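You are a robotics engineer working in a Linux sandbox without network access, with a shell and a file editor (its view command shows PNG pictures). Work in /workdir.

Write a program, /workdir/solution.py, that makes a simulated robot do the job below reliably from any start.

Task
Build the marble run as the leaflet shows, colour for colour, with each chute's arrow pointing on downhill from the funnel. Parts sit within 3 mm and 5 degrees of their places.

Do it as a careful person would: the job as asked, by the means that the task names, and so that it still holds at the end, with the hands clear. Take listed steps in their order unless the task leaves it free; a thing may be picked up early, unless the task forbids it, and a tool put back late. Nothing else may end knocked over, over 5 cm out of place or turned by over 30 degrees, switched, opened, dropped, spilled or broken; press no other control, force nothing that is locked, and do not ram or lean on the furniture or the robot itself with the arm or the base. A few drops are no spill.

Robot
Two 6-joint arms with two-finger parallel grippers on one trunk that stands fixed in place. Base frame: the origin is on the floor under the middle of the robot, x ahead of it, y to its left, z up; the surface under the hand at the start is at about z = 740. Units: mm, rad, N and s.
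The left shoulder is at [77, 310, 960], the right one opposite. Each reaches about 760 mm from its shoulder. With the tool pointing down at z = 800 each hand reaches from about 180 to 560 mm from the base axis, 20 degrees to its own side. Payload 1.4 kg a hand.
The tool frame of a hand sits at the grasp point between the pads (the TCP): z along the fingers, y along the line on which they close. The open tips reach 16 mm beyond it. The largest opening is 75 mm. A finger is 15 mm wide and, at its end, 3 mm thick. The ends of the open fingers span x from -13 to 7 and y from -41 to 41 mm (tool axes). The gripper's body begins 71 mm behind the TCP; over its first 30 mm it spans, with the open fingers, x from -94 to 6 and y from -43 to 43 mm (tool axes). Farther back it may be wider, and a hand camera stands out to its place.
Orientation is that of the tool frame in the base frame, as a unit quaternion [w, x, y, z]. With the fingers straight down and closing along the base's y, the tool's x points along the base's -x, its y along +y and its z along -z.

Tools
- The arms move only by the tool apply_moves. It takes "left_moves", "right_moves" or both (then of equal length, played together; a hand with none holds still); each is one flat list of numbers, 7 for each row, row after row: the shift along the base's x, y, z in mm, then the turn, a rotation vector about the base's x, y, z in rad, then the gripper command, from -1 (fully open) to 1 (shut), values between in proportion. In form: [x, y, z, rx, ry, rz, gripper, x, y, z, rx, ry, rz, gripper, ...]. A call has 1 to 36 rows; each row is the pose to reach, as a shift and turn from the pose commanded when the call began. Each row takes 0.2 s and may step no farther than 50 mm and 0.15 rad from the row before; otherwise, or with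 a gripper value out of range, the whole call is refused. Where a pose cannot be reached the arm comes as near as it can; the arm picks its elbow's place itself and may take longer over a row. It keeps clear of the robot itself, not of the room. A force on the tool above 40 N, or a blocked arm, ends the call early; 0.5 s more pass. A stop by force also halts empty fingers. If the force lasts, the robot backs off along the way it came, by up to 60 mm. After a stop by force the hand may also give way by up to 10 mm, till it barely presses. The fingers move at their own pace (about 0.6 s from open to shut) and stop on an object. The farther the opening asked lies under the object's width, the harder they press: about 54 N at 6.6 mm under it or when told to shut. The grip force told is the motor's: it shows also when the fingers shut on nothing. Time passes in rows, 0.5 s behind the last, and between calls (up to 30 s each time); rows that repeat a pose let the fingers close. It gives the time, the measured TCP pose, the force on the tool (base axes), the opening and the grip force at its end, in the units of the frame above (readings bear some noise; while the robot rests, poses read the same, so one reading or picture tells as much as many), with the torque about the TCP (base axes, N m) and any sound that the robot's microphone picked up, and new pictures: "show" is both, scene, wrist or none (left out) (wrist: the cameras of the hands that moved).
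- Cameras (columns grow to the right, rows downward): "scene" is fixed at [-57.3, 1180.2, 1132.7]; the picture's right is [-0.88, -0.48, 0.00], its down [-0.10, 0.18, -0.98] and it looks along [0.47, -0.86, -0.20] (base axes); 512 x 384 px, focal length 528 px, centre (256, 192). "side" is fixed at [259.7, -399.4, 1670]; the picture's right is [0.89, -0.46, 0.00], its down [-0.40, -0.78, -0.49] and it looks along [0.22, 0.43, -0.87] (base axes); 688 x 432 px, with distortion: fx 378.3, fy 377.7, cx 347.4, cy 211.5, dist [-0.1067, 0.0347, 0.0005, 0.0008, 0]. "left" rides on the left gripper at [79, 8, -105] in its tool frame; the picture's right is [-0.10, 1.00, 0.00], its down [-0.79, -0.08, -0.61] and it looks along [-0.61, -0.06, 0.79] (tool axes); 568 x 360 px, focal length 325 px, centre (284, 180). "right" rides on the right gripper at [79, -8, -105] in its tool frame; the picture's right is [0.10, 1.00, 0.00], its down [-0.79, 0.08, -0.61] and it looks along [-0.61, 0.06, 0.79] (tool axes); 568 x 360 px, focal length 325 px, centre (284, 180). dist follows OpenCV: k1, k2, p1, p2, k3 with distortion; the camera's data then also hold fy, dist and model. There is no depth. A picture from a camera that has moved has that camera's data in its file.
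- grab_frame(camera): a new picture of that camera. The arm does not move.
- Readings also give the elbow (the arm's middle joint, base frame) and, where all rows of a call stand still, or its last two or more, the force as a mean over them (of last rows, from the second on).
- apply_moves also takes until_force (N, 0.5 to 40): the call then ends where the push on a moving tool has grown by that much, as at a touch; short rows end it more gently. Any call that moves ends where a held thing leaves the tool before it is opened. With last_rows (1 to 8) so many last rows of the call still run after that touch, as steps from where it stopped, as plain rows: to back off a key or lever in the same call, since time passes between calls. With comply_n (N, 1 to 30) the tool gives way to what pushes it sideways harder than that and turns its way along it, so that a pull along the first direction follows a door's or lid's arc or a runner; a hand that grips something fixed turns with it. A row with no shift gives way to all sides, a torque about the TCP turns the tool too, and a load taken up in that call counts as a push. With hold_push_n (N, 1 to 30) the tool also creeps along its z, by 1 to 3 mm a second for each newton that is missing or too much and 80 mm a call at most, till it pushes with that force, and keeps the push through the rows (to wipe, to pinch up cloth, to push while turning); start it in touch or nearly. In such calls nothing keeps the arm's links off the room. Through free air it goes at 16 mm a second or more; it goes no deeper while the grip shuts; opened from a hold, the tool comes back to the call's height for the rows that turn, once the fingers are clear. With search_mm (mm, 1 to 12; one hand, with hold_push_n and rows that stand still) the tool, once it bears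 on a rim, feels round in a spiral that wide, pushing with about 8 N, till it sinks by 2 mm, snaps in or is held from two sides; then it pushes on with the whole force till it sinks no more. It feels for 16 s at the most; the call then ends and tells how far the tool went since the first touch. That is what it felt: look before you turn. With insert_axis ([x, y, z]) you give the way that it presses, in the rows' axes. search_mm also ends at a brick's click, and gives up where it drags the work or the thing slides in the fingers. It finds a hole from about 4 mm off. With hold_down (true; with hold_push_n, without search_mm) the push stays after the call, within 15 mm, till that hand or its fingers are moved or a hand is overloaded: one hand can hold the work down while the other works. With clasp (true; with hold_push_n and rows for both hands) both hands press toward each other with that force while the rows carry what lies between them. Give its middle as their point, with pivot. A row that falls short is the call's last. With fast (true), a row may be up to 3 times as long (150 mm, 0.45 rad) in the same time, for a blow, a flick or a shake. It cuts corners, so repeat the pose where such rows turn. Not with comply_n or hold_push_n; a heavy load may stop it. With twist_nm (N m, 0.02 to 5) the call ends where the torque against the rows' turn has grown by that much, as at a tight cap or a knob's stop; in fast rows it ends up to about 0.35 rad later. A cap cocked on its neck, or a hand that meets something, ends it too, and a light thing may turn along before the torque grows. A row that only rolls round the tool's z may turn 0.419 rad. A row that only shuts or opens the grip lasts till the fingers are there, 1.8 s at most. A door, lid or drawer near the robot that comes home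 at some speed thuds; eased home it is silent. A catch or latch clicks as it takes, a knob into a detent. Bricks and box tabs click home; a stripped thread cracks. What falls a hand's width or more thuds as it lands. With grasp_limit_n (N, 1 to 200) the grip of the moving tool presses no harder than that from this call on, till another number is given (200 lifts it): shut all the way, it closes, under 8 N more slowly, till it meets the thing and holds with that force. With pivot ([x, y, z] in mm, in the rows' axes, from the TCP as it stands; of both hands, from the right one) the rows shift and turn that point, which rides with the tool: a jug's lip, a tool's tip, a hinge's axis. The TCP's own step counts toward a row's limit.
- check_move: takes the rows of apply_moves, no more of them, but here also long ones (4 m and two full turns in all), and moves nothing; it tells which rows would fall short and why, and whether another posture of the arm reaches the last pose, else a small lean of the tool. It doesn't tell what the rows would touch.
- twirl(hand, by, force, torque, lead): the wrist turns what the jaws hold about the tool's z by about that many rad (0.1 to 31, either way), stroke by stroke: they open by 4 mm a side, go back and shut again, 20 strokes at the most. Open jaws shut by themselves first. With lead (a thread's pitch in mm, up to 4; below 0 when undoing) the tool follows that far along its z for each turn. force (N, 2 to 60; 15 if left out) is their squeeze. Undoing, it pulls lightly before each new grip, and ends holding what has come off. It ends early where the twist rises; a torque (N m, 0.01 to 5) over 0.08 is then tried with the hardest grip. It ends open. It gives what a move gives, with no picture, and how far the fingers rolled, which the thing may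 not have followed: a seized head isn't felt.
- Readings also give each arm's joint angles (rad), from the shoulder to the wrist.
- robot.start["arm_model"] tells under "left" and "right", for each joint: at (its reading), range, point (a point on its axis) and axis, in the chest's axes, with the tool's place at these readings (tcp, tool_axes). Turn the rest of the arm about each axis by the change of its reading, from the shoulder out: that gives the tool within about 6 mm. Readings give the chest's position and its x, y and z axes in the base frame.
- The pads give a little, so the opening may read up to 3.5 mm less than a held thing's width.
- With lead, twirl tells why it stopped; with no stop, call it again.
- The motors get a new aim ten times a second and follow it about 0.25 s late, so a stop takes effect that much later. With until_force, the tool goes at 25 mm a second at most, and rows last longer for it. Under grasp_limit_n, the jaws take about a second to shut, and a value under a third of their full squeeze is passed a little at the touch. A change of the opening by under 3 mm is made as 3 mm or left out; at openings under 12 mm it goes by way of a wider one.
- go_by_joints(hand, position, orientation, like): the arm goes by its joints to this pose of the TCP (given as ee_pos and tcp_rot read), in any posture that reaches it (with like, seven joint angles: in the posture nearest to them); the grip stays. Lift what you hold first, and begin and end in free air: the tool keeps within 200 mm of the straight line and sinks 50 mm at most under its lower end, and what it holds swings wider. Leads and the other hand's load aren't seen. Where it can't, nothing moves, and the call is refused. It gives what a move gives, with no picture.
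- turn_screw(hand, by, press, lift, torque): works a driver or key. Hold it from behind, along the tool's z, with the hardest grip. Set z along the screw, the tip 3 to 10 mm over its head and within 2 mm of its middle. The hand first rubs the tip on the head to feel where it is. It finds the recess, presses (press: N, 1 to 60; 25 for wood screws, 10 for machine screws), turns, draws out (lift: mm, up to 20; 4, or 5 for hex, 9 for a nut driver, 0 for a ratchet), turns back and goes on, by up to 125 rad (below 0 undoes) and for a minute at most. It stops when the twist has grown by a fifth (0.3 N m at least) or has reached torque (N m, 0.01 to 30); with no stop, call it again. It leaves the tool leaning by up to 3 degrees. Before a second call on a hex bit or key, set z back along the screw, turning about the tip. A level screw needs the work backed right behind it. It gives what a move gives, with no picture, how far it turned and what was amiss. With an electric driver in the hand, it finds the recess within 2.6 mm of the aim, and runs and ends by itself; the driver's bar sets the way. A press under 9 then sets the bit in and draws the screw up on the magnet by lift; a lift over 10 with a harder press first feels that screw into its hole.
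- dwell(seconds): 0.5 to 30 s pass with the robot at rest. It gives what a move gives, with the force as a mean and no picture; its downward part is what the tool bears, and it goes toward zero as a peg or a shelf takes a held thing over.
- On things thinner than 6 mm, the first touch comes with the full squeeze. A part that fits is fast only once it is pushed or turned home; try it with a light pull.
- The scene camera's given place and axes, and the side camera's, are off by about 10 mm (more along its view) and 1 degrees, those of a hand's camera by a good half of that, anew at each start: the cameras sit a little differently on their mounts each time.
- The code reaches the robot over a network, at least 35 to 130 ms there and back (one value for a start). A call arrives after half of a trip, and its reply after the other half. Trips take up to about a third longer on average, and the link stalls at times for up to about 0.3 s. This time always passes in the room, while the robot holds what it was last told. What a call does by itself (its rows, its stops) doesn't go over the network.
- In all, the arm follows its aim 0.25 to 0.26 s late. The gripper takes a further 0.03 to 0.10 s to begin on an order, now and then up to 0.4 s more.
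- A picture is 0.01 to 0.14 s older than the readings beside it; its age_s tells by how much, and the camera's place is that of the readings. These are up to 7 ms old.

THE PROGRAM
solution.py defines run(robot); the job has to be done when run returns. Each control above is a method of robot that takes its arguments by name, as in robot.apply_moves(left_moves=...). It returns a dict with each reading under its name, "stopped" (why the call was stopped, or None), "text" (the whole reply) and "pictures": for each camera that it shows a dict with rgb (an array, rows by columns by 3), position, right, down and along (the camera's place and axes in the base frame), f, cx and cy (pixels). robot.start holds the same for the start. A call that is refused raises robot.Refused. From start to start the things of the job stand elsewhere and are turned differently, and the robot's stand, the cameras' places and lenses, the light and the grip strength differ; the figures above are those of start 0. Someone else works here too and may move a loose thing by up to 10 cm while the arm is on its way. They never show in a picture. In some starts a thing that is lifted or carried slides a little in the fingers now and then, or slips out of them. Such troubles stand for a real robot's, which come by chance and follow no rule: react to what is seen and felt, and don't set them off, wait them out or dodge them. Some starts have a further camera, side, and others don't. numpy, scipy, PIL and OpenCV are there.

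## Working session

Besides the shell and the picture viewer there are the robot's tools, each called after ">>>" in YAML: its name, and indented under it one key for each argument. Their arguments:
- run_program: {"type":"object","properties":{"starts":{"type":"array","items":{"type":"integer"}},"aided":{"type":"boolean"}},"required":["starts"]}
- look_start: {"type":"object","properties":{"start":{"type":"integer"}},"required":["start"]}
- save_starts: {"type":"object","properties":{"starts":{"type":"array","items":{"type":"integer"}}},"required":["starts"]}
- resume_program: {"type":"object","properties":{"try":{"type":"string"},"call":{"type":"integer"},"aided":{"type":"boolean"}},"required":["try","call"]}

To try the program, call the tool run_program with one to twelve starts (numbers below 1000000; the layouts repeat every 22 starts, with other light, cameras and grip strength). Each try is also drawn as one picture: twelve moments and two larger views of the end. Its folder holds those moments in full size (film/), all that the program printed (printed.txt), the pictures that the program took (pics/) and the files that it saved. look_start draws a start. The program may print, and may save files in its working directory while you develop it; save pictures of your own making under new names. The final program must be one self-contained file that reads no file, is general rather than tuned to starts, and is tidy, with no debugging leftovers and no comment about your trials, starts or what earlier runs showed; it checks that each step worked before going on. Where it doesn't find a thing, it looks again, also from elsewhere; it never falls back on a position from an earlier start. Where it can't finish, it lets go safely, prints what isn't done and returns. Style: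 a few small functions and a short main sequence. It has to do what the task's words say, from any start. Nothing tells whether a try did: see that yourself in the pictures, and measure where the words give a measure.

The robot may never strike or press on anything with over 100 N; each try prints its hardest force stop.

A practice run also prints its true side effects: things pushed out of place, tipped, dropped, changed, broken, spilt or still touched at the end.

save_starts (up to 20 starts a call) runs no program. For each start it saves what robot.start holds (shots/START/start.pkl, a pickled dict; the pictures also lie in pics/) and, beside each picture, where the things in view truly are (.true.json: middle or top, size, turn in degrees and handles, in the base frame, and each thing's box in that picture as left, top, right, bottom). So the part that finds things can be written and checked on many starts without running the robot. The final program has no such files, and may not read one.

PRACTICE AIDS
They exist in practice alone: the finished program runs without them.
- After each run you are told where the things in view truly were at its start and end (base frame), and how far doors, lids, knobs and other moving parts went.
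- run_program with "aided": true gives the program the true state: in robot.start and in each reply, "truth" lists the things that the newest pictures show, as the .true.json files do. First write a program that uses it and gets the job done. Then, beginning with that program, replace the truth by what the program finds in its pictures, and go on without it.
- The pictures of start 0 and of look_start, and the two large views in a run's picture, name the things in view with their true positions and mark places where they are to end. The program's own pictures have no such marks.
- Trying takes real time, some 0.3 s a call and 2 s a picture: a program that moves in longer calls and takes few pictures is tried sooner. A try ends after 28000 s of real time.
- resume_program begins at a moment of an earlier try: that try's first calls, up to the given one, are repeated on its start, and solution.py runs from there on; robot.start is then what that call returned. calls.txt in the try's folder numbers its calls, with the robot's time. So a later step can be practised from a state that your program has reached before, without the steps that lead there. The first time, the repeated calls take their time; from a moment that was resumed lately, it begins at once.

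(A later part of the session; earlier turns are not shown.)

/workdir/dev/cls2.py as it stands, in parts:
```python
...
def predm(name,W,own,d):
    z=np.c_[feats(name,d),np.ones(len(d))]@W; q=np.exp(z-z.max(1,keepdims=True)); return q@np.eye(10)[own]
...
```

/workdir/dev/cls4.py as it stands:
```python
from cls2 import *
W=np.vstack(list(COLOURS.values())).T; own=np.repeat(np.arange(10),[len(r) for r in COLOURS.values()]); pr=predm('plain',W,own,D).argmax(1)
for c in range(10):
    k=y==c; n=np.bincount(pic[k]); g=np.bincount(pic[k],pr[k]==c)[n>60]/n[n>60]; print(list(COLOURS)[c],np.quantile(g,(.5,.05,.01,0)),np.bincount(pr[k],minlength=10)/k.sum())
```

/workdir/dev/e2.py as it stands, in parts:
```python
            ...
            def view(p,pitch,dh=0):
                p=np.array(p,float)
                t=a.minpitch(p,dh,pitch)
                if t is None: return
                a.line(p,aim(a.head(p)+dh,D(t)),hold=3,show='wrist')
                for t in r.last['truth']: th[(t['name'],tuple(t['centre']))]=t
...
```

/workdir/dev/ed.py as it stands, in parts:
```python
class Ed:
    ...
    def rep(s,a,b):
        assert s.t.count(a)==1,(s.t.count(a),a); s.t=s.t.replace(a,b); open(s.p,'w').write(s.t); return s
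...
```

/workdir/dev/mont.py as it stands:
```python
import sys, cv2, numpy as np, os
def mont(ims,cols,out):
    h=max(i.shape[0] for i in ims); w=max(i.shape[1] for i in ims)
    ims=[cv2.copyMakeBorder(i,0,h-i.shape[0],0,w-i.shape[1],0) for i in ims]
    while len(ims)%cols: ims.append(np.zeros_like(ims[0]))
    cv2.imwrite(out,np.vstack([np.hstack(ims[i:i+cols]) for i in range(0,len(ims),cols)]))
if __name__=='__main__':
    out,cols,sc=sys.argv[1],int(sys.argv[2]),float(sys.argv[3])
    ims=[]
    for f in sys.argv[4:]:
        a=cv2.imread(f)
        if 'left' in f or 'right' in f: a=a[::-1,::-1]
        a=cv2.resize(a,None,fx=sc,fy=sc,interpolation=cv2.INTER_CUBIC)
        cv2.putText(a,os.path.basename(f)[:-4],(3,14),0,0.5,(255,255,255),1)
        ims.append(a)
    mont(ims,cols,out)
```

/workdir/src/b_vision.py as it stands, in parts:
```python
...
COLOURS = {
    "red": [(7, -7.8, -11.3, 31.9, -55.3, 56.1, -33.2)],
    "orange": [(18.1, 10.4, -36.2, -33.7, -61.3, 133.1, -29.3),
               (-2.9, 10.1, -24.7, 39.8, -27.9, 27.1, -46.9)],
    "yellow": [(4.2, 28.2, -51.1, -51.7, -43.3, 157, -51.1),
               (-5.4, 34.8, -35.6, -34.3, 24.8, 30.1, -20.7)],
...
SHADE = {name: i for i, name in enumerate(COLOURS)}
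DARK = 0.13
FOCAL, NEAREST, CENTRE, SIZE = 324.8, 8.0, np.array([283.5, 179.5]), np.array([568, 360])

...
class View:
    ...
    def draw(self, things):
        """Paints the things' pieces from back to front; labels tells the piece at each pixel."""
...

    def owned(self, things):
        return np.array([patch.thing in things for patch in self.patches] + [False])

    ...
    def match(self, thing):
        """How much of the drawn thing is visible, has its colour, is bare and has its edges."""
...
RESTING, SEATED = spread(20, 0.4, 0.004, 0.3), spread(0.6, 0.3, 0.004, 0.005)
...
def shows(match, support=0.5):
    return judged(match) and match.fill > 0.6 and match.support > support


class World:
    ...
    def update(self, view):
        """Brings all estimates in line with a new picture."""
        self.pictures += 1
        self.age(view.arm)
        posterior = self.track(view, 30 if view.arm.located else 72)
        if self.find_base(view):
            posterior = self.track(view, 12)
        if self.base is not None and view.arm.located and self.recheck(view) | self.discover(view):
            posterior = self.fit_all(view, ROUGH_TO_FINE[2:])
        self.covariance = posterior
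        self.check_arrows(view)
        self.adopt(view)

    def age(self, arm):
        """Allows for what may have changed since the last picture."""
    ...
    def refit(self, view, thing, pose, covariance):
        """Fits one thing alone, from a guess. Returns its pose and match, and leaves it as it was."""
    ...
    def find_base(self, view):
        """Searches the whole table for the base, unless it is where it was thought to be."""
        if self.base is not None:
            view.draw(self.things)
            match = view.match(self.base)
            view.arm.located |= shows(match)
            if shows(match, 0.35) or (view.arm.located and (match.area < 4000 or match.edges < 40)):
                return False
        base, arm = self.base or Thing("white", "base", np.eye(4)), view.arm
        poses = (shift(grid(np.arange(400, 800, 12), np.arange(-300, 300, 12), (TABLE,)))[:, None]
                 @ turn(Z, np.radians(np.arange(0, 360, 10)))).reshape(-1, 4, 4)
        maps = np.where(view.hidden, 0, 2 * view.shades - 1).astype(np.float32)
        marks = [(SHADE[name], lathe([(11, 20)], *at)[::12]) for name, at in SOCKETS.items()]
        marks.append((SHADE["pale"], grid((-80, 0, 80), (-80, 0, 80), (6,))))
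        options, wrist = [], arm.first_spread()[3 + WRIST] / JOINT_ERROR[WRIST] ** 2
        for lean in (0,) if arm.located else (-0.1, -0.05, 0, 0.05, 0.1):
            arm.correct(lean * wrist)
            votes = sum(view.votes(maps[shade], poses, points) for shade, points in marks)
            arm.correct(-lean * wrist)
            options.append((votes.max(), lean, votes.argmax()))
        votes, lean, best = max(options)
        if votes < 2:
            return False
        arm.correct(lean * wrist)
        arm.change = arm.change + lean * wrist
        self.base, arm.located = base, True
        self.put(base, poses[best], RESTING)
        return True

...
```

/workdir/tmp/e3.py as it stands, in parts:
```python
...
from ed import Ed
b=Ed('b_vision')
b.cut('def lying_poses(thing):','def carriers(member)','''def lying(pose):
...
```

```bash
cd /workdir; cat dev/vs.py; echo ------; cat dev/z1.py; echo -----; cat dev/wrap.py; cat dev/ev.sh
```

```text
"""vs.py [-v] runs...: insertion errors (range, side, height, yaw) in open-loop replay, two processes."""
import sys; sys.path.insert(0,'dev')
from vr import *
from multiprocessing import Pool
def one(src):
    N=[]; w,v,S=replay(src,say=lambda *a:N.append(' '.join(map(str,a)))); G={}
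    for r in S['ins']: G.setdefault(r[:3],[]).append(r[3:])
    return src,[(k,g[0][0],np.mean(g,0)[1:]) for k,g in G.items()],N,len(w.things),sum(t.place is not None for t in w.things)
if __name__=='__main__':
    V='-v' in sys.argv; Nn='-n' in sys.argv; R=Pool(2).map(one,[a for a in sys.argv[1:] if a[0]!='-'],1); A=[]
    for src,rows,N,nt,ns in R:
        if V:
            print(src[5:],nt,ns,len(N))
            for h in 'lr': print('  ',h,' '.join('%s%d/p%d:%.1f,%.1f,%.1f%s'%(k[2][:2],n,e[4],*e[:3],',y%.1f'%e[3] if k[2]=='chute' else '') for k,n,e in rows if k[1]==h))
        if Nn: print('%s %d %d'%(src[5:],nt,ns),*[x[:110] for i,x in enumerate(N) if not i or x.split()[2:5]!=N[i-1].split()[2:5]][:12],sep='\n   ' if N else ' ')
        A+=[(k[2],*e) for k,n,e in rows]
    np.set_printoptions(precision=2)
    for kind in SHAPES:
        E=np.array([a[1:5] for a in A if a[0]==kind])
        if len(E): print(kind,len(E),'mean',E.mean(0),'rms',np.sqrt((E**2).mean(0)),'max',abs(E).max(0))
    print('notes',sum(len(r[2]) for r in R))
------
import sys; sys.path.insert(0,'dev')
from vr import *
from mont import mont
def zoom(view,things,box,sc=3):
    view.draw(things); x0,y0,x1,y1=box; im=(255*view.light[::-1,::-1,::-1]**(1/2.2*.7)).astype(np.uint8)
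    im=cv2.resize(im[y0:y1,x0:x1],None,fx=sc,fy=sc,interpolation=cv2.INTER_CUBIC)
    for t in things:
        o=view.outline(t); d,f=view.edges(o,5)
        for p,n,dd,ok in zip(o.pixels,o.normals,d,f):
            P=lambda p:tuple(int(v) for v in (np.array([567-p[0]-x0,359-p[1]-y0])+.5)*sc)
            cv2.circle(im,P(p),1,(255,255,0) if ok else (0,0,255),-1)
            if ok: cv2.circle(im,P(p+dd*n),1,(0,255,0),-1)
    return im
PAL=np.array([(0,0,255),(0,128,255),(0,255,255),(0,200,0),(160,160,0),(255,60,0),(160,0,130),(200,150,255),(230,230,230),(40,60,80),(0,0,0)],np.float32)
def classes(view,box,sc=3):
    x0,y0,x1,y1=box; im=np.einsum('kij,kc->ijc',view.shades,PAL[:len(view.shades)])[::-1,::-1].astype(np.uint8)
    return cv2.resize(im[y0:y1,x0:x1],None,fx=sc,fy=sc,interpolation=cv2.INTER_NEAREST)
if __name__=='__main__':
    A=[];Bq=[]
    for spec in sys.argv[1:]:
        r,n,*box=spec.split(':'); box=tuple(map(int,box)) or (205,105,365,300)
        w,v,S=replay('runs/'+r,int(n),say=lambda *a:0); sc=max(1,480//(box[2]-box[0])); A.append(zoom(v,w.things,box,sc)); Bq.append(classes(v,box,sc))
    h=max(a.shape[0] for a in A); pad=lambda a:np.pad(a,((0,h-a.shape[0]),(0,0),(0,0)))
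    cv2.imwrite('tmp/m.png',np.vstack([np.hstack([pad(a) for a in A]),np.hstack([pad(a) for a in Bq])]))
-----


# ================= development wrapper
import os, pickle, time, traceback
np.set_printoptions(precision=1, suppress=True, linewidth=220)
LOG = []; EV = open('ev.txt', 'w') if not globals().get('OFFLINE') else __import__('sys').stdout
def ev(*a): print(*a, file=EV, flush=True)
class Rec:
    def __init__(s, robot):
        s.r = robot; s.start = robot.start; s.Refused = robot.Refused; s.n = 0; s.keep('start', {}, robot.start)
    def keep(s, name, kw, o):
        s.last = o; c = dict(o)
        if 'pictures' in c: c['pictures'] = {k: dict(v, rgb=cv2.imencode('.png', v['rgb'])[1]) for k, v in c['pictures'].items() if k in SIDES}
        LOG.append((name, kw, c))
    def __getattr__(s, name):
        def call(**kw):
            o = getattr(s.r, name)(**kw); s.n += 1; s.keep(name, kw, o)
            extra = [l for l in o['text'].split('\n') if l and not l.startswith(('time', 'left_', 'right_', 'chest', 'left joints', 'right joints'))]
            extra = [l for l in extra if 'picture' not in l and '.png' not in l]
            if extra or o['stopped']: ev('   ! call', s.n, o['stopped'], extra)
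            return o
        return call
def overlay(view, things, text):
    view.draw(things); im = (255 * view.light[:, :, ::-1] ** (1 / 2.2)).astype(np.uint8).copy()
    for t in things:
        o = view.outline(t); d, f = view.edges(o, 3)
        for p, ok in zip(o.pixels, f & (abs(d) < 1.6)): im[int(np.clip(p[1] + .5, 0, 359)), int(np.clip(p[0] + .5, 0, 567))] = (255, 255, 0) if ok else (0, 0, 255)
    im = np.ascontiguousarray(im[::-1, ::-1]); cv2.putText(im, text, (3, 14), 0, .5, (255, 255, 255)); return im
def brief(t): return '%s(%d,%d,%d%s)' % (t, *t.pose[:3, 3], '' if t.pose[2, 2] > .998 else ' tilt%d' % np.degrees(np.arccos(t.pose[2, 2])))
def truth_of(w, t):
    T = [u for u in w.arms[0].robot.last.get('truth', []) if u['name'] == str(t) or (t.kind == 'base' and 'base' in u['name'])]
    return min(T, key=lambda u: norm(u['centre'] - moved(t.pose, [(0, 0, 29)])[0])) if T else None
_update = World.update
def update(w, view):
    a = view.arm; p0 = a.pose.copy(); before = {t: (t.pose.copy(), brief(t), t.place) for t in w.things}; t0 = time.process_time(); _update(w, view); dt = time.process_time() - t0
    d = difference(a.pose, p0); view.draw(w.things); M = [(t, view.match(t)) for t in w.things]
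    notes = ['+' + brief(t) for t in w.things if t not in before] + ['-' + v[1] for t, v in before.items() if t not in w.things]
    notes += ['~%s>%s' % (before[t][1], brief(t)) for t in w.things if t in before and t.carrier is not a and (norm(t.pose[:3, 3] - before[t][0][:3, 3]) > 4 or t.place != before[t][2] or (t.kind == 'chute' and t.pose[:3, 0] @ before[t][0][:3, 0] < .99))]
    notes += ['?%s a%d v%.2f f%.2f s%.2f' % (t, m.area, m.share, m.fill, m.support) for t, m in M if judged(m) and m.support < .6]
    for t, m in M:
        if t.carrier is a:
            c = difference(t.local, inverse(p0) @ before[t][0]) if t in before else np.zeros(6)
            notes.append('held s%.2f chg %.1fmm %.1fdeg' % (m.support, norm(c[:3]), np.degrees(norm(c[3:5] if t.kind != 'chute' else c[3:]))))
            u, b = truth_of(w, t), truth_of(w, w.base)
            if u and b and u['tilt'] < 10:
                B = shift((*b['centre'][:2], 740)) @ turn(Z, np.radians(b['yaw'])); e = moved(inverse(w.base.pose) @ t.pose, [(0, 0, 28 if t.kind in ('turret',) else 29)])[0] - moved(inverse(B), [u['centre']])[0]
                notes.append('viserr %s' % e)
    ev('  look %d (call %d) %s %.1fs corr %s %.1fdeg' % (w.pictures, a.robot.n, a.side[0], dt, d[:3], np.degrees(norm(d[3:]))), *notes)
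    if not globals().get('OFFLINE'): cv2.imwrite('v%03d.jpg' % w.pictures, overlay(view, w.things, '%d %s' % (w.pictures, a.side)))
    elif 'IMS' in globals(): IMS[w.pictures] = overlay(view, w.things, '%d %s' % (w.pictures, a.side))
World.update = update
CTL = []
_follow = Arm.follow
def follow(a, path):
    q0, c0 = a.reading, a.command; _follow(a, path); CTL.append(dict(side=a.side, q0=q0, c0=c0, path=path, c=a.command, q=a.reading, call=a.robot.n))
    ev('    move %d rows %s err %s bend %.2f' % (len(path), a.pose_at(path[-1])[:3, 3] - a.pose_at(q0)[:3, 3], a.pose[:3, 3] - a.pose_at(path[-1])[:3, 3], bend_of(a.reading)))
Arm.follow = follow
def traced(cls, name, say):
    f = getattr(cls, name)
    def g(s, *a, **k):
        r = f(s, *a, **k); say(s, r, *a, **k); return r
    setattr(cls, name, g)
EVENTS = []
_take, _let_go = World.take, World.let_go
def take(w, part, arm, hold, grip): ev('   arrow %.0f' % part.arrow) if part.kind == 'chute' else 0; EVENTS.append(('take', arm.robot.n, arm.side, str(part), part.pose, grip[:2])); _take(w, part, arm, hold, grip)
def let_go(w, part, place): EVENTS.append(('let_go', part.carrier.robot.n, part.carrier.side, place and tuple(place))); _let_go(w, part, place)
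World.take, World.let_go = take, let_go
traced(World, 'forget', lambda w, r, t: t.carrier in w.arms and EVENTS.append(('forget', t.carrier.robot.n, t.carrier.side)))
traced(World, 'update', lambda w, r, v: EVENTS.append(('look', v.arm.robot.n, v.arm.side, v.arm.mount, next((t.rim for t in w.things if t.carrier is v.arm),740))))
def say_plan(p, leg, *a):
    if leg is None: return
    T = leg.start @ leg.grasp; E = leg.end @ leg.grasp; rb = leg.arm.robot
    ev('PLAN t%.0f call %d' % (rb.last['time'], rb.n), brief(leg.part), leg.arm.side, 'cost %.0f pitch %d z %d' % (leg.cost, np.degrees(np.arccos(-leg.grasp[2, 2])), leg.grasp[2, 3]), 'to', leg.end[:3, 3], leg.place and leg.place[2:], 'margins %.2f %.2f' % (leg.arm.margins(T)[0], leg.arm.margins(E)[0]))
traced(Planner, 'next_leg', say_plan)
traced(Planner, 'way_out', say_plan)
traced(Planner, 'towing', say_plan)
traced(Builder, 'tow', lambda b, r, leg: ev('   TOWED', brief(b.world.base), 'yaw %.0f strain %.0f' % (np.degrees(np.arctan2(*b.world.base.pose[[1, 0], 0])), strain(b.world.base.pose))))
traced(Builder, 'home_in', lambda b, r, arm, misses, tol: ev('   homed %.1f' % norm(misses()[0]), misses()[0][:6]))
traced(Builder, 'pick', lambda b, r, leg: ev('   picked gap', leg.arm.gap))
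def say_carry(b, r, leg):
    part, place = leg.part, leg.place
    ev('   CARRIED', brief(part), 'seated' if part.place else 'NOT SEATED' if place else 'staged', (inverse(b.world.base.pose @ seat(place)) @ part.pose)[:3, 3] if place else '')
traced(Builder, 'deliver', say_carry)
traced(Builder, 'survey', lambda b, r: ev('errors', *[np.r_[a.error[:3], np.degrees(a.error[3:])] for a in b.arms], len(b.world.things)))
_tinit = Trouble.__init__
def tinit(s, *a): ev('TROUBLE', *a); _tinit(s, *a)
Trouble.__init__ = tinit
_free = Builder.free_hands
def free_hands(b):
    b.troubles = getattr(b, 'troubles', 0) + 1
    if b.troubles > int(globals().get('MAXT', 6)): raise SystemError('too many troubles')
    return _free(b)
Builder.free_hands = free_hands
_run = run
def run(robot):
    r = Rec(robot); t0 = time.time()
    try: _run(r)
    except Exception: ev(traceback.format_exc()); print(traceback.format_exc()[-600:])
    finally:
        print('calls', r.n, 'robot time', r.last.get('time'), 'real %.0f cpu %.0f' % (time.time() - t0, time.process_time()))
        if not globals().get('OFFLINE'): pickle.dump(LOG, open('log.pkl', 'wb')); pickle.dump(CTL, open('ctl.pkl', 'wb')); pickle.dump(EVENTS, open('events.pkl', 'wb'))
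#!/bin/sh
# ev.sh run from to : condensed log between looks
grep -v '^    move' runs/$1/ev.txt | awk -v a=$2 -v b=$3 '/^  look/{n=$2} n>=a && n<=b' | grep -v "None \['stops so far\|None \['hardest" | sed 's/ [0-9.]*s corr/ /; s/  */ /g; s/(call /(/' | cut -c1-${W:-230}
```

```bash
cd /workdir; export OPENBLAS_NUM_THREADS=1; ls tmp/lab | tr '\n' ' '; echo; cat dev/cls2.py; cat dev/vr.py
```

```text
015_start0.pkl 015_start1.pkl 015_start3.pkl 019_start0.pkl 019_start10.pkl 019_start20.pkl 019_start24.pkl 019_start39.pkl 019_start5.pkl 020_start0.pkl 020_start1.pkl s0.pkl s1.pkl s10.pkl s11.pkl s12.pkl s13.pkl s14.pkl s15.pkl s16.pkl s17.pkl s18.pkl s19.pkl s2.pkl s20.pkl s21.pkl s22.pkl s23.pkl s24.pkl s25.pkl s26.pkl s27.pkl s28.pkl s29.pkl s3.pkl s30.pkl s31.pkl s32.pkl s33.pkl s34.pkl s35.pkl s36.pkl s37.pkl s38.pkl s39.pkl s4.pkl s5.pkl s6.pkl s7.pkl s8.pkl s9.pkl 
from cls import *
def trainm(name,counts,mask,N=60000,it=400,r=1e-5,seed=0):
    rng=np.random.default_rng(seed); ww=w*mask; i=rng.choice(len(y),N,p=ww/ww.sum()); F=feats(name,D[i],True); own=np.repeat(np.arange(10),counts); Y=ALLOW[y[i]][:,own].astype(np.float32)
    mu=F.mean(0); A=np.linalg.inv(np.linalg.cholesky(np.cov(F.T))).T; Fw=np.c_[(F-mu)@A,np.ones(N)].astype(np.float32); k=Fw.shape[1]
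    def loss(p):
        z=Fw@p.astype(np.float32).reshape(k,-1); z-=z.max(1,keepdims=True); q=np.exp(np.maximum(z,-40)); q/=q.sum(1,keepdims=True); py=(q*Y).sum(1,keepdims=True)
        return float(-np.log(py+.01).mean(dtype=float)+r*(p**2).sum()),(Fw.T@((q*py-q*Y)/(py+.01)/N)).ravel()+2*r*p
    Z=np.zeros((N,len(own)))
    for c in range(10):
        m=np.flatnonzero(y[i]==c); b=np.argsort(np.argsort(F[m,:3].sum(1)+rng.normal(0,.3,len(m))))*counts[c]//len(m); Z[m,np.flatnonzero(own==c)[b]]=1
    M=Z.T@Fw[:,:-1]/Z.sum(0)[:,None]; W0=2*np.c_[M,-(M**2).sum(1)/2].T
    s=minimize(loss,W0.ravel(),jac=True,method='L-BFGS-B',options=dict(maxiter=it)); T=np.zeros((k,k)); T[:-1,:-1]=A; T[-1,:-1]=-mu@A; T[-1,-1]=1
    return T@s.x.reshape(k,-1),own,s.fun
def predm(name,W,own,d):
    z=np.c_[feats(name,d),np.ones(len(d))]@W; q=np.exp(z-z.max(1,keepdims=True)); return q@np.eye(10)[own]
if __name__=='__main__':
    test=(cam//2)%2==1
    for a in sys.argv[1:]:
        name,H=a.split(':'); W,own,f=trainm(name,list(map(int,H)),~test); report('%s %.3f'%(a,f),predm(name,W,own,D[test]),test)
"""vr.py [-v] runs...: open-loop replay of the logged pictures through the present vision; tells what is at odds with the truth."""
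import sys,glob,pickle,os; sys.path.insert(0,'dev')
OFFLINE=True; IMS={}
for f in sorted(glob.glob(os.environ.get('SRC','src')+'/*.py')): exec(compile(open(f).read(),f,'exec'))
exec(os.environ.get('SET',''))
np.set_printoptions(precision=1,suppress=True,linewidth=220)
exec(''.join(l for l in open('dev/wrap.py').read().split('def overlay')[1].split('def truth_of')[0].join(['def overlay',''])))
class Fake:
    def __init__(s,st): s.start=st
def centre(t): return moved(t.pose,[(0,0,{'base':15,'turret':28,'funnel':28}.get(t.kind,29))])[0]
def replay(src,stop=1e9,keep=(),say=print):
    L=pickle.load(open(src+'/log.pkl','rb')); E=pickle.load(open(src+'/events.pkl','rb'))
    arms={h:Arm(Fake(L[0][2]),h) for h in SIDES}; w=World(list(arms.values())); B=None; S=dict(ins=[],held=[],loose=[],bad=0,looks=0,sup=[]); v=None; known={}
    for e in E:
        c,a=e[1],arms[e[2]]; o=L[c][2]; a.read(o); load=next((t for t in w.things if t.carrier is a),None)
        if e[0]=='take':
            if load: w.forget(load)
            S['takes']=S.get('takes',0)+1; col,kind=e[3].split(); P=[t for t in w.parts(col,kind) if norm(t.pose[:3,3]-e[4][:3,3])<30]
            if not P: say(w.pictures,'TAKE of unknown',e[3]); t=Thing(col,kind,e[4]); w.put(t,e[4],ANYHOW); P=[t]
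            t=min(P,key=lambda t:norm(t.pose[:3,3]-e[4][:3,3])); g=moved(inverse(t.pose)@a.pose,[TIP+8*INWARD])[0]
            line=moved(inverse(t.pose)@e[4],[(*e[5],0)])[0]; w.take(t,a,HOLDS[kind],(*line[:2],g[2])); continue
        if e[0]=='let_go':
            if load: w.let_go(load,e[3] and Place(*e[3]))
            continue
        if e[0]=='forget':
            if load: w.forget(load)
            continue
        a.mount=e[3]
        if load is not None:
            if isinstance(e[4],bool): load.rim=next((w.goal(p)[2,3]+10 for p in w.empty_places(load.colour,load.kind) if norm((w.goal(p)-load.pose)[:3,3])<25),740)
            else: load.rim=e[4]
        before={t:(t.pose.copy(),brief(t),t.place,centre(t)) for t in w.things}; v=View(a,cv2.imdecode(o['pictures'][a.side]['rgb'],1)); w.update(v); S['looks']+=1; n=w.pictures
        if n in keep: IMS[n]=overlay(v,w.things,'')
        T=o.get('truth'); 
        if T and w.base is not None:
            b=[u for u in T if 'base' in u['name']]
            if b: B=shift((*b[0]['centre'][:2],740))@turn(Z,np.radians(b[0]['yaw']))
            M=B@inverse(w.base.pose); v.draw(w.things)
            def true(t,p): 
                U=[(norm(u['centre']-moved(M,[p])[0]),u) for u in T if u['name']==str(t)]; return min(U,key=lambda x:x[0],default=(999,None))
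            notes=[]
            if load is not None and load in w.things:
                for pl in w.empty_places(load.colour,load.kind):
                    G=w.goal(pl); off=load.pose[:3,3]-G[:3,3]; d,u=true(load,centre(load))
                    if norm(off[:2])<8 and 11<off[2]<24 and u:
                        tg=B@seat(pl); F=moved(tg,FEET[pl.kind]); tops=[]
                        for x in T:
                            k=x['name'].split()[-1]
                            if k in('column','chute'): tops+=list(moved(shift(x['centre'])@turn(Z,np.radians(x['yaw'])),FEET[k]+(0,0,19)))
                        F=np.array([next((p for p in tops if norm(p-f)<6),f) for f in F]); h=28 if load.kind in('turret','funnel') else 29
                        err=centre(load)-G[:3,3]-(np.array(u['centre'])-F.mean(0)); r=unit((centre(load)-v.camera[:3,3])*(1,1,0))
                        yaw=(np.degrees(np.arctan2(*(inverse(G)@load.pose)[[1,0],0]))-(u['yaw']-np.degrees(np.arctan2(*(F[-1]-F[0])[[1,0]])))+180)%360-180 if load.kind=='chute' else 0
                        S['ins'].append((S.get('takes',0),a.side[0],load.kind,n,err@r,np.cross(r,err)[2],err[2],yaw,np.degrees(np.arccos(-a.pose[2,2])),np.degrees(np.arccos(min(1,load.pose[2,2])))-u['tilt']))
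            for t in w.things:
                if t is w.base: continue
                d,u=true(t,centre(t)); tilt=np.degrees(np.arccos(min(1,t.pose[2,2]))); m=v.match(t)
                if t not in before and (d>22 or abs(u['tilt']-tilt)>12): notes.append('FALSE +%s d%.0f'%(brief(t),d))
                elif t in before and before[t][2] and not t.place and u and u['tilt']<2: notes.append('UNSEATED '+brief(t))
                elif t.carrier is a and u:
                    err=moved(M,[centre(t)])[0]-u['centre']; S['held'].append(np.r_[err,tilt-u['tilt']]); S['sup'].append(m.support)
                    if abs(err[2])>2.5 or abs(tilt-u['tilt'])>3: notes.append('held %s err %s tilt %.0f/%d'%(t,err,tilt,u['tilt']))
                elif t.carrier is None and t.seen==n and u:
                    if u['tilt']<2 and (tilt>3.5 or abs(centre(t)[2]-u['centre'][2])>2.8): notes.append('askew '+brief(t))
                    if t.kind=='chute' and abs((np.degrees(np.arctan2(*(M@t.pose)[[1,0],0]))-u['yaw']+180)%360-180)>20: notes.append('ARROW %s %.0f'%(t,t.arrow))
                if t.carrier is None and u and u['tilt']<2 and t.seen==n and u['centre'][2]>780 and d<4: notes.append('not adopted '+brief(t))
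            for t,bf in before.items():
                if t not in w.things and true(t,bf[3])[0]<14: notes.append('FALSE -'+bf[1])
                elif t not in w.things and say is not print: pass
            if notes: S['bad']+=1; say(n,a.side[0],*notes)
        if n>=stop: break
    return w,v,S
if __name__=='__main__':
    for src in sys.argv[1:]:
        print('==',src); w,v,S=replay(src); H=np.array(S['held']+[np.zeros(4)])
        print('looks',S['looks'],'bad',S['bad'],'held mean',H.mean(0),'sd',H.std(0),'support',np.quantile(S['sup']+[1],(.02,.1,.5))*100,'things',len(w.things),'seated',sum(t.place is not None for t in w.things))
```

```bash
cd /workdir; export OPENBLAS_NUM_THREADS=1; cat dev/cls.py; A=$(ls -d runs/02[1-8]_* | grep -v "024_\|025_\|026_"); echo $A | tr ' ' '\n' | xargs -P2 -n3 timeout 560 python dev/lab.py 2>&1 | tail -20
```

```text
import numpy as np,sys,glob
from scipy.optimize import minimize
np.set_printoptions(precision=3,suppress=True,linewidth=200)
for f in sorted(glob.glob('src/[ab]*.py')): exec(compile(open(f).read(),f,'exec'))
D=np.load('tmp/px2.npy'); rng=np.random.default_rng(0); y=D[:,3].astype(int); cam=D[:,4].astype(int); pic=D[:,5].astype(int)
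ALLOW=np.eye(12,10); ALLOW[10,[8,9]]=1; ALLOW[11,[8,9]]=1
w=np.zeros(len(y))
for c in range(12):
    for s in np.unique(cam):
        m=(y==c)&(cam==s)
        if m.any(): w[m]=min(m.sum(),1500)/m.sum()
    w[y==c]*={9:4,8:1.5,10:1,11:.3,2:1.5}.get(c,1)/w[y==c].sum()
lg=lambda X:np.log(X+.05)
FE=dict(plain=lambda X,G,L:np.c_[lg(X),X],glob=lambda X,G,L:np.c_[lg(X),X,lg(G)],loc=lambda X,G,L:np.c_[lg(X),X,lg(L)],
        log=lambda X,G,L:np.c_[lg(X)],logglob=lambda X,G,L:np.c_[lg(X),lg(G)],logloc=lambda X,G,L:np.c_[lg(X),lg(L)])
def feats(name,d,aug=False):
    X,G,L=d[:,:3]/255,d[:,6:9]/255,d[:,9:]/255
    if aug:
        g=np.exp(rng.normal(0,.02,X.shape)+rng.normal(0,.08,(len(X),1))); p=np.exp(rng.normal(0,.04,(len(X),1)))
        X,G,L=(np.clip(g*A**p,0,1) for A in(X,G*np.exp(rng.normal(0,.05,(len(X),1))),L))
    return FE[name](X,G,L).astype(float)
def train(name,H,mask,N=90000,it=500,reg=2e-7):
    ww=w*mask; i=rng.choice(len(y),N,p=ww/ww.sum()); F=feats(name,D[i],True); Y=ALLOW[y[i]]
    mu=F.mean(0); A=np.linalg.inv(np.linalg.cholesky(np.cov(F.T))).T; Fw=np.c_[(F-mu)@A,np.ones(N)].astype(np.float32); k=Fw.shape[1]
    def split(p): return p[:k*H].reshape(k,H),p[k*H:].reshape(k+H,10)
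    def loss(p):
        U,W=split(p.astype(np.float32)); h=np.maximum(Fw@U,0); G=np.c_[Fw,h]; z=G@W; z-=z.max(1,keepdims=True); q=np.exp(z); q/=q.sum(1,keepdims=True)
        py=(q*Y).sum(1,keepdims=True); dz=((q*py-q*Y)/(py+.01)/N).astype(np.float32); r=2e-5
        return float(-np.log(py+.01).mean()+r*(p**2).sum()),np.r_[(Fw.T@((dz@W[k:].T)*(h>0))).ravel(),(G.T@dz).ravel()]+2*r*p
    W0=np.linalg.lstsq(Fw,Y*5,rcond=None)[0]; s=minimize(loss,np.r_[rng.normal(0,.4,k*H),W0.ravel(),rng.normal(0,.1,H*10)],jac=True,method='L-BFGS-B',options=dict(maxiter=it))
    U,W=split(s.x); T=np.zeros((k,k)); T[:-1,:-1]=A; T[-1,:-1]=-mu@A; T[-1,-1]=1
    return T@U,np.vstack([T@W[:k],W[k:]]),s.fun
def predict(name,U,W,d):
    F=np.c_[feats(name,d),np.ones(len(d))]; return np.c_[F,np.maximum(F@U,0)]@W
def report(title,z,m):
    pr=z.argmax(1); ok=ALLOW[y[m],pr]>0; ok|=np.isin(y[m],(8,9))&(pr>=8); out=[]
    for c in range(11):
        k=y[m]==c; n=np.bincount(pic[m][k]); g=np.bincount(pic[m][k],ok[k])[n>60]/n[n>60]; out.append('%.2f/%.2f/%.2f'%(g.mean(),np.quantile(g,.05),np.quantile(g,.01)))
    print('%-14s'%title,*out,flush=True)
if __name__=='__main__':
    test=(cam//2)%2==1; print(' '*14,*['%-14s'%c for c in COLOURS])

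    for a in sys.argv[1:]:
        name,H=a.split(':'); U,W,f=train(name,int(H),~test,60000,300); report('%s %.3f'%(a,f),predict(name,U,W,D[test]),test)
021_start1 58 1; 021_start4 56 0; 021_start2 56 0; 022_start3 54 0; 021_start3 126 96; 022_start5 56 0; 022_start6 63 2; 023_start8 59 23; 023_start9 62 1; 022_start7 63 1; 027_start10 56 0; 023_start13 59 0; 028_start44 55 1; 027_start12 62 0; 027_start15 50 0; 028_start45 55 0; 027_start8 57 0; 028_start46 56 0; 028_start49 5 0; 028_start55 55 2; 028_start60 54 0; 028_start58 52 0; 028_start61 57 0; 028_start63 61 3; 028_start62 73 15; 028_start64 46 0; 028_start65 54 0; 
```

```bash
cd /workdir; export OPENBLAS_NUM_THREADS=1; cp tmp/px2.npy tmp/px2_old.npy; time python dev/px.py; cd dev; cd ..; PYTHONPATH=dev python dev/cls4.py
```

```text
(3967279, 12) 1117
real	0m21.579s
user	0m20.034s
sys	0m1.771s
Traceback (most recent call last):
  File "/workdir/dev/cls4.py", line 1, in <module>
    from cls2 import *
  File "/workdir/dev/cls2.py", line 1, in <module>
    from cls import *
  File "/workdir/dev/cls.py", line 4, in <module>
    for f in sorted(glob.glob('src/[ab]*.py')): exec(compile(open(f).read(),f,'exec'))
                                                ~~~~^^^^^^^^^^^^^^^^^^^^^^^^^^^^^^^^^^
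  File "src/a_geometry.py", line 10, in <module>
    import cv2
ModuleNotFoundError: No module named 'cv2'
```

```bash
cd /workdir; export OPENBLAS_NUM_THREADS=1; cat > dev/cls5.py <<'E'
from cls2 import *
W=np.vstack(list(COLOURS.values())).T; own=np.repeat(np.arange(10),[len(r) for r in COLOURS.values()])
pr=np.concatenate([predm('plain',W,own,d).argmax(1) for d in np.array_split(D,20)])
N=list(COLOURS)
for c in range(9):
    k=y==c; n=np.bincount(pic[k]); g=np.bincount(pic[k],pr[k]==c)[n>60]/n[n>60]; print(N[c],np.quantile(g,(.5,.05,.01,0)),np.bincount(pr[k],minlength=10)/k.sum())
    bad=[]
    for s in np.unique(cam[k]):
        m=k&(cam==s)
        if m.sum()>600 and (pr[m]==c).mean()<.9: b=np.bincount(pr[m],minlength=10)/m.sum(); o=np.argsort(-b); o=o[o!=c][0]; bad.append('%d%s:%.2f(%s)'%(s//2,'lr'[s%2],b[c],N[o][:3]))
    print('   ',*bad)
E
python dev/cls5.py
```

```text
red [0.98  0.869 0.683 0.224] [0.96  0.002 0.    0.    0.    0.    0.003 0.024 0.003 0.007]
    0l:0.89(pin) 15l:0.89(pin) 64l:0.87(pin)
orange [0.98  0.907 0.865 0.766] [0.006 0.968 0.002 0.    0.    0.    0.    0.    0.002 0.022]
    12r:0.90(yel)
yellow [0.973 0.783 0.68  0.536] [0.    0.002 0.943 0.    0.    0.    0.    0.    0.017 0.038]
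    0r:0.87(tab) 3r:0.88(tab) 20r:0.90(tab) 49r:0.83(tab) 63l:0.90(ora) 63r:0.89(tab) 64r:0.86(tab)
green [0.94  0.813 0.693 0.55 ] [0.    0.    0.001 0.931 0.011 0.    0.    0.    0.055 0.003]
    0r:0.90(pal) 1r:0.89(pal) 4r:0.89(pal) 7r:0.89(tea) 12r:0.89(pal) 15r:0.89(tea) 17r:0.87(pal) 20r:0.89(pal) 24r:0.90(pal) 49r:0.88(pal) 64r:0.86(tea)
teal [0.993 0.946 0.888 0.853] [0.    0.    0.    0.007 0.986 0.    0.    0.    0.004 0.002]
   
blue [1.    0.95  0.886 0.737] [0.    0.    0.    0.    0.    0.99  0.004 0.    0.005 0.   ]
   
purple [0.993 0.95  0.919 0.775] [0.    0.    0.    0.    0.    0.002 0.985 0.001 0.009 0.002]
   
pink [0.993 0.797 0.629 0.453] [0.029 0.    0.    0.    0.    0.    0.004 0.96  0.005 0.002]
    5r:0.88(red) 12r:0.87(pal) 26r:0.89(red) 63r:0.85(red)
pale [0.987 0.667 0.432 0.01 ] [0.    0.    0.    0.    0.    0.    0.    0.    0.935 0.064]
    5r:0.80(tab) 6r:0.90(tab) 7r:0.89(tab) 8r:0.89(tab) 12r:0.86(tab) 13l:0.89(tab) 13r:0.84(tab) 17r:0.87(tab) 24r:0.88(tab) 44r:0.83(tab) 45r:0.87(tab) 46r:0.89(tab) 55l:0.90(tab) 61r:0.88(tab) 62r:0.88(tab) 63l:0.89(tab) 63r:0.88(tab) 65r:0.88(tab)
```

```bash
cd /workdir; export OPENBLAS_NUM_THREADS=1; W=200 sh dev/ev.sh 028_start46 54 62; python dev/z1.py 028_start46:56:185:60:385:300 028_start64:97:185:60:385:300  028_start64:104:185:60:385:300
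```

```text
 look 54 (156) l [ 0.2 -0.3 0.2] 0.1deg ~green column(578,118,760)>green column(578,118,759)
 CARRIED green column(578,118,759) seated [-0.1 -0.2 -0.6]
PLAN t254 call 157 blue column(469,287,739) left cost 11 pitch 52 z 37 to [645.2 -22.9 808.3] (('blue',), 1) margins 0.45 0.56
 look 55 (160) l [ 1.5 -1.8 -0.7] 0.5deg ?white base a9530 v0.56 f0.78 s0.56
 look 56 (162) l [0.6 1.4 0.2] 0.2deg -blue column(471,287,739) ?white base a5353 v0.52 f0.64 s0.40 ?orange chute a2609 v0.69 f0.82 s0.54
TROUBLE the blue column is not where it was
 look 57 (166) l [0. 1.1 0.4] 0.2deg
 look 58 (168) l [ 2.7 -0.5 -0.4] 0.4deg
 look 59 (170) l [-3.4 -1.2 -0.6] 0.3deg
 look 60 (172) l [1.4 0.8 2.3] 0.3deg +blue column(468,287,739)
PLAN t290 call 172 blue column(468,287,739) left cost 11 pitch 54 z 36 to [646.4 -23. 808.3] (('blue',), 1) margins 0.41 0.63
 look 61 (175) l [-0.8 2. -1.6] 0.3deg ?white base a7771 v0.46 f0.74 s0.46
 look 62 (177) l [-0.1 -0.3 0.6] 0.0deg -blue column(469,287,739) ?white base a4367 v0.45 f0.57 s0.38 ?orange chute a2538 v0.68 f0.84 s0.43
TROUBLE the blue column is not where it was
```

View /workdir/tmp/m.png

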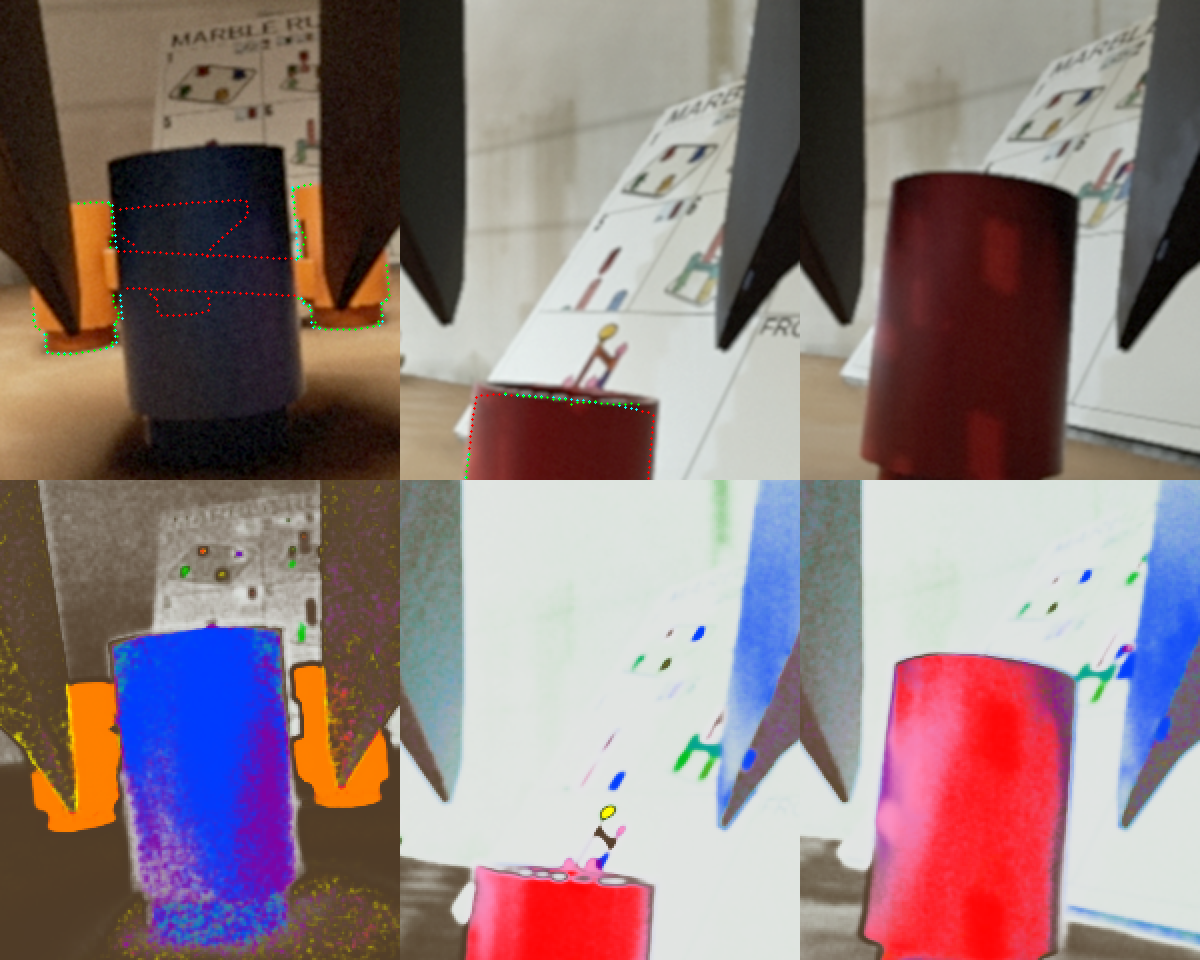

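```bash
cd /workdir; export OPENBLAS_NUM_THREADS=1; cp -r src src_v5; cat dev/ed.py; python - <<'E'
import sys; sys.path.insert(0,'dev')
from ed import Ed
e=Ed('b_vision')
e.rep('''    def owned(self, things):''','''    def expect(self, things):
        """Favours, among the parts' colours, those drawn nearby: shade and gloss falsify them."""
        self.draw(things)
        painted, colours = self.painted[self.labels], self.shades[:SHADE["pale"]]
        nearby = [cv2.dilate(np.uint8(painted == i), np.ones((41, 41), np.uint8)) for i in range(len(colours))]
        favoured = colours * (1 + FAVOUR * np.float32(nearby))
        colours[:] = favoured * (colours.sum(0) / favoured.sum(0))

    def owned(self, things):''')
e.rep('DARK = 0.13\n','DARK, FAVOUR = 0.13, 30\n')
e.rep('''        self.age(view.arm)
        posterior''','''        self.age(view.arm)
        view.expect(self.things)
        posterior''')
e.rep('''            if shows(match, 0.35) or (view.arm.located and (match.area < 4000 or match.edges < 40)):
                return False
''','''            witnessed = any(shows(view.match(thing), 0.6) for thing in self.things if thing.place)
            if shows(match, 0.35) or (view.arm.located and (witnessed or match.area < 4000 or match.edges < 40)):
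                return False
''')
e.rep('''        if votes < 2:
            return False
''','''        if votes < 2 or (arm.located and not shows(self.refit(view, base, poses[best], RESTING)[1])):
            return False
''')
E
cat src/b_vision.py | grep -n "def expect" ; A=$(ls -d runs/028_* | grep -v start49); (time SRC=src_v5 python dev/vs.py $A) 2>&1 | tail -9
```

```text
class Ed:
    def __init__(s,name): s.p='/workdir/'+(name if '/' in name else 'src/'+name+'.py'); s.t=open(s.p).read()
    def rep(s,a,b):
        assert s.t.count(a)==1,(s.t.count(a),a); s.t=s.t.replace(a,b); open(s.p,'w').write(s.t); return s
    def cut(s,a,z,b):
        assert s.t.count(a)==1,(s.t.count(a),a); i=s.t.index(a); j=s.t.index(z,i+1); s.t=s.t[:i]+b+s.t[j:]; open(s.p,'w').write(s.t); return s
147:    def expect(self, things):
column 74 mean [ 0.13 -0.11 -0.4   0.  ] rms [2.33 0.56 0.92 0.  ] max [12.24  1.95  5.09  0.  ]
turret 25 mean [-1.13 -0.31  0.73  0.  ] rms [2.36 0.67 1.28 0.  ] max [6.63 1.31 2.89 0.  ]
funnel 8 mean [-0.61  0.01 -0.57  0.  ] rms [1.48 0.7  0.79 0.  ] max [3.75 1.48 1.2  0.  ]
chute 27 mean [ 0.19  0.03 -0.12 -0.32] rms [0.9  0.46 0.43 1.11] max [1.93 1.11 0.84 3.75]
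notes 110

real	3m29.079s
user	6m37.767s
sys	0m2.192s
```

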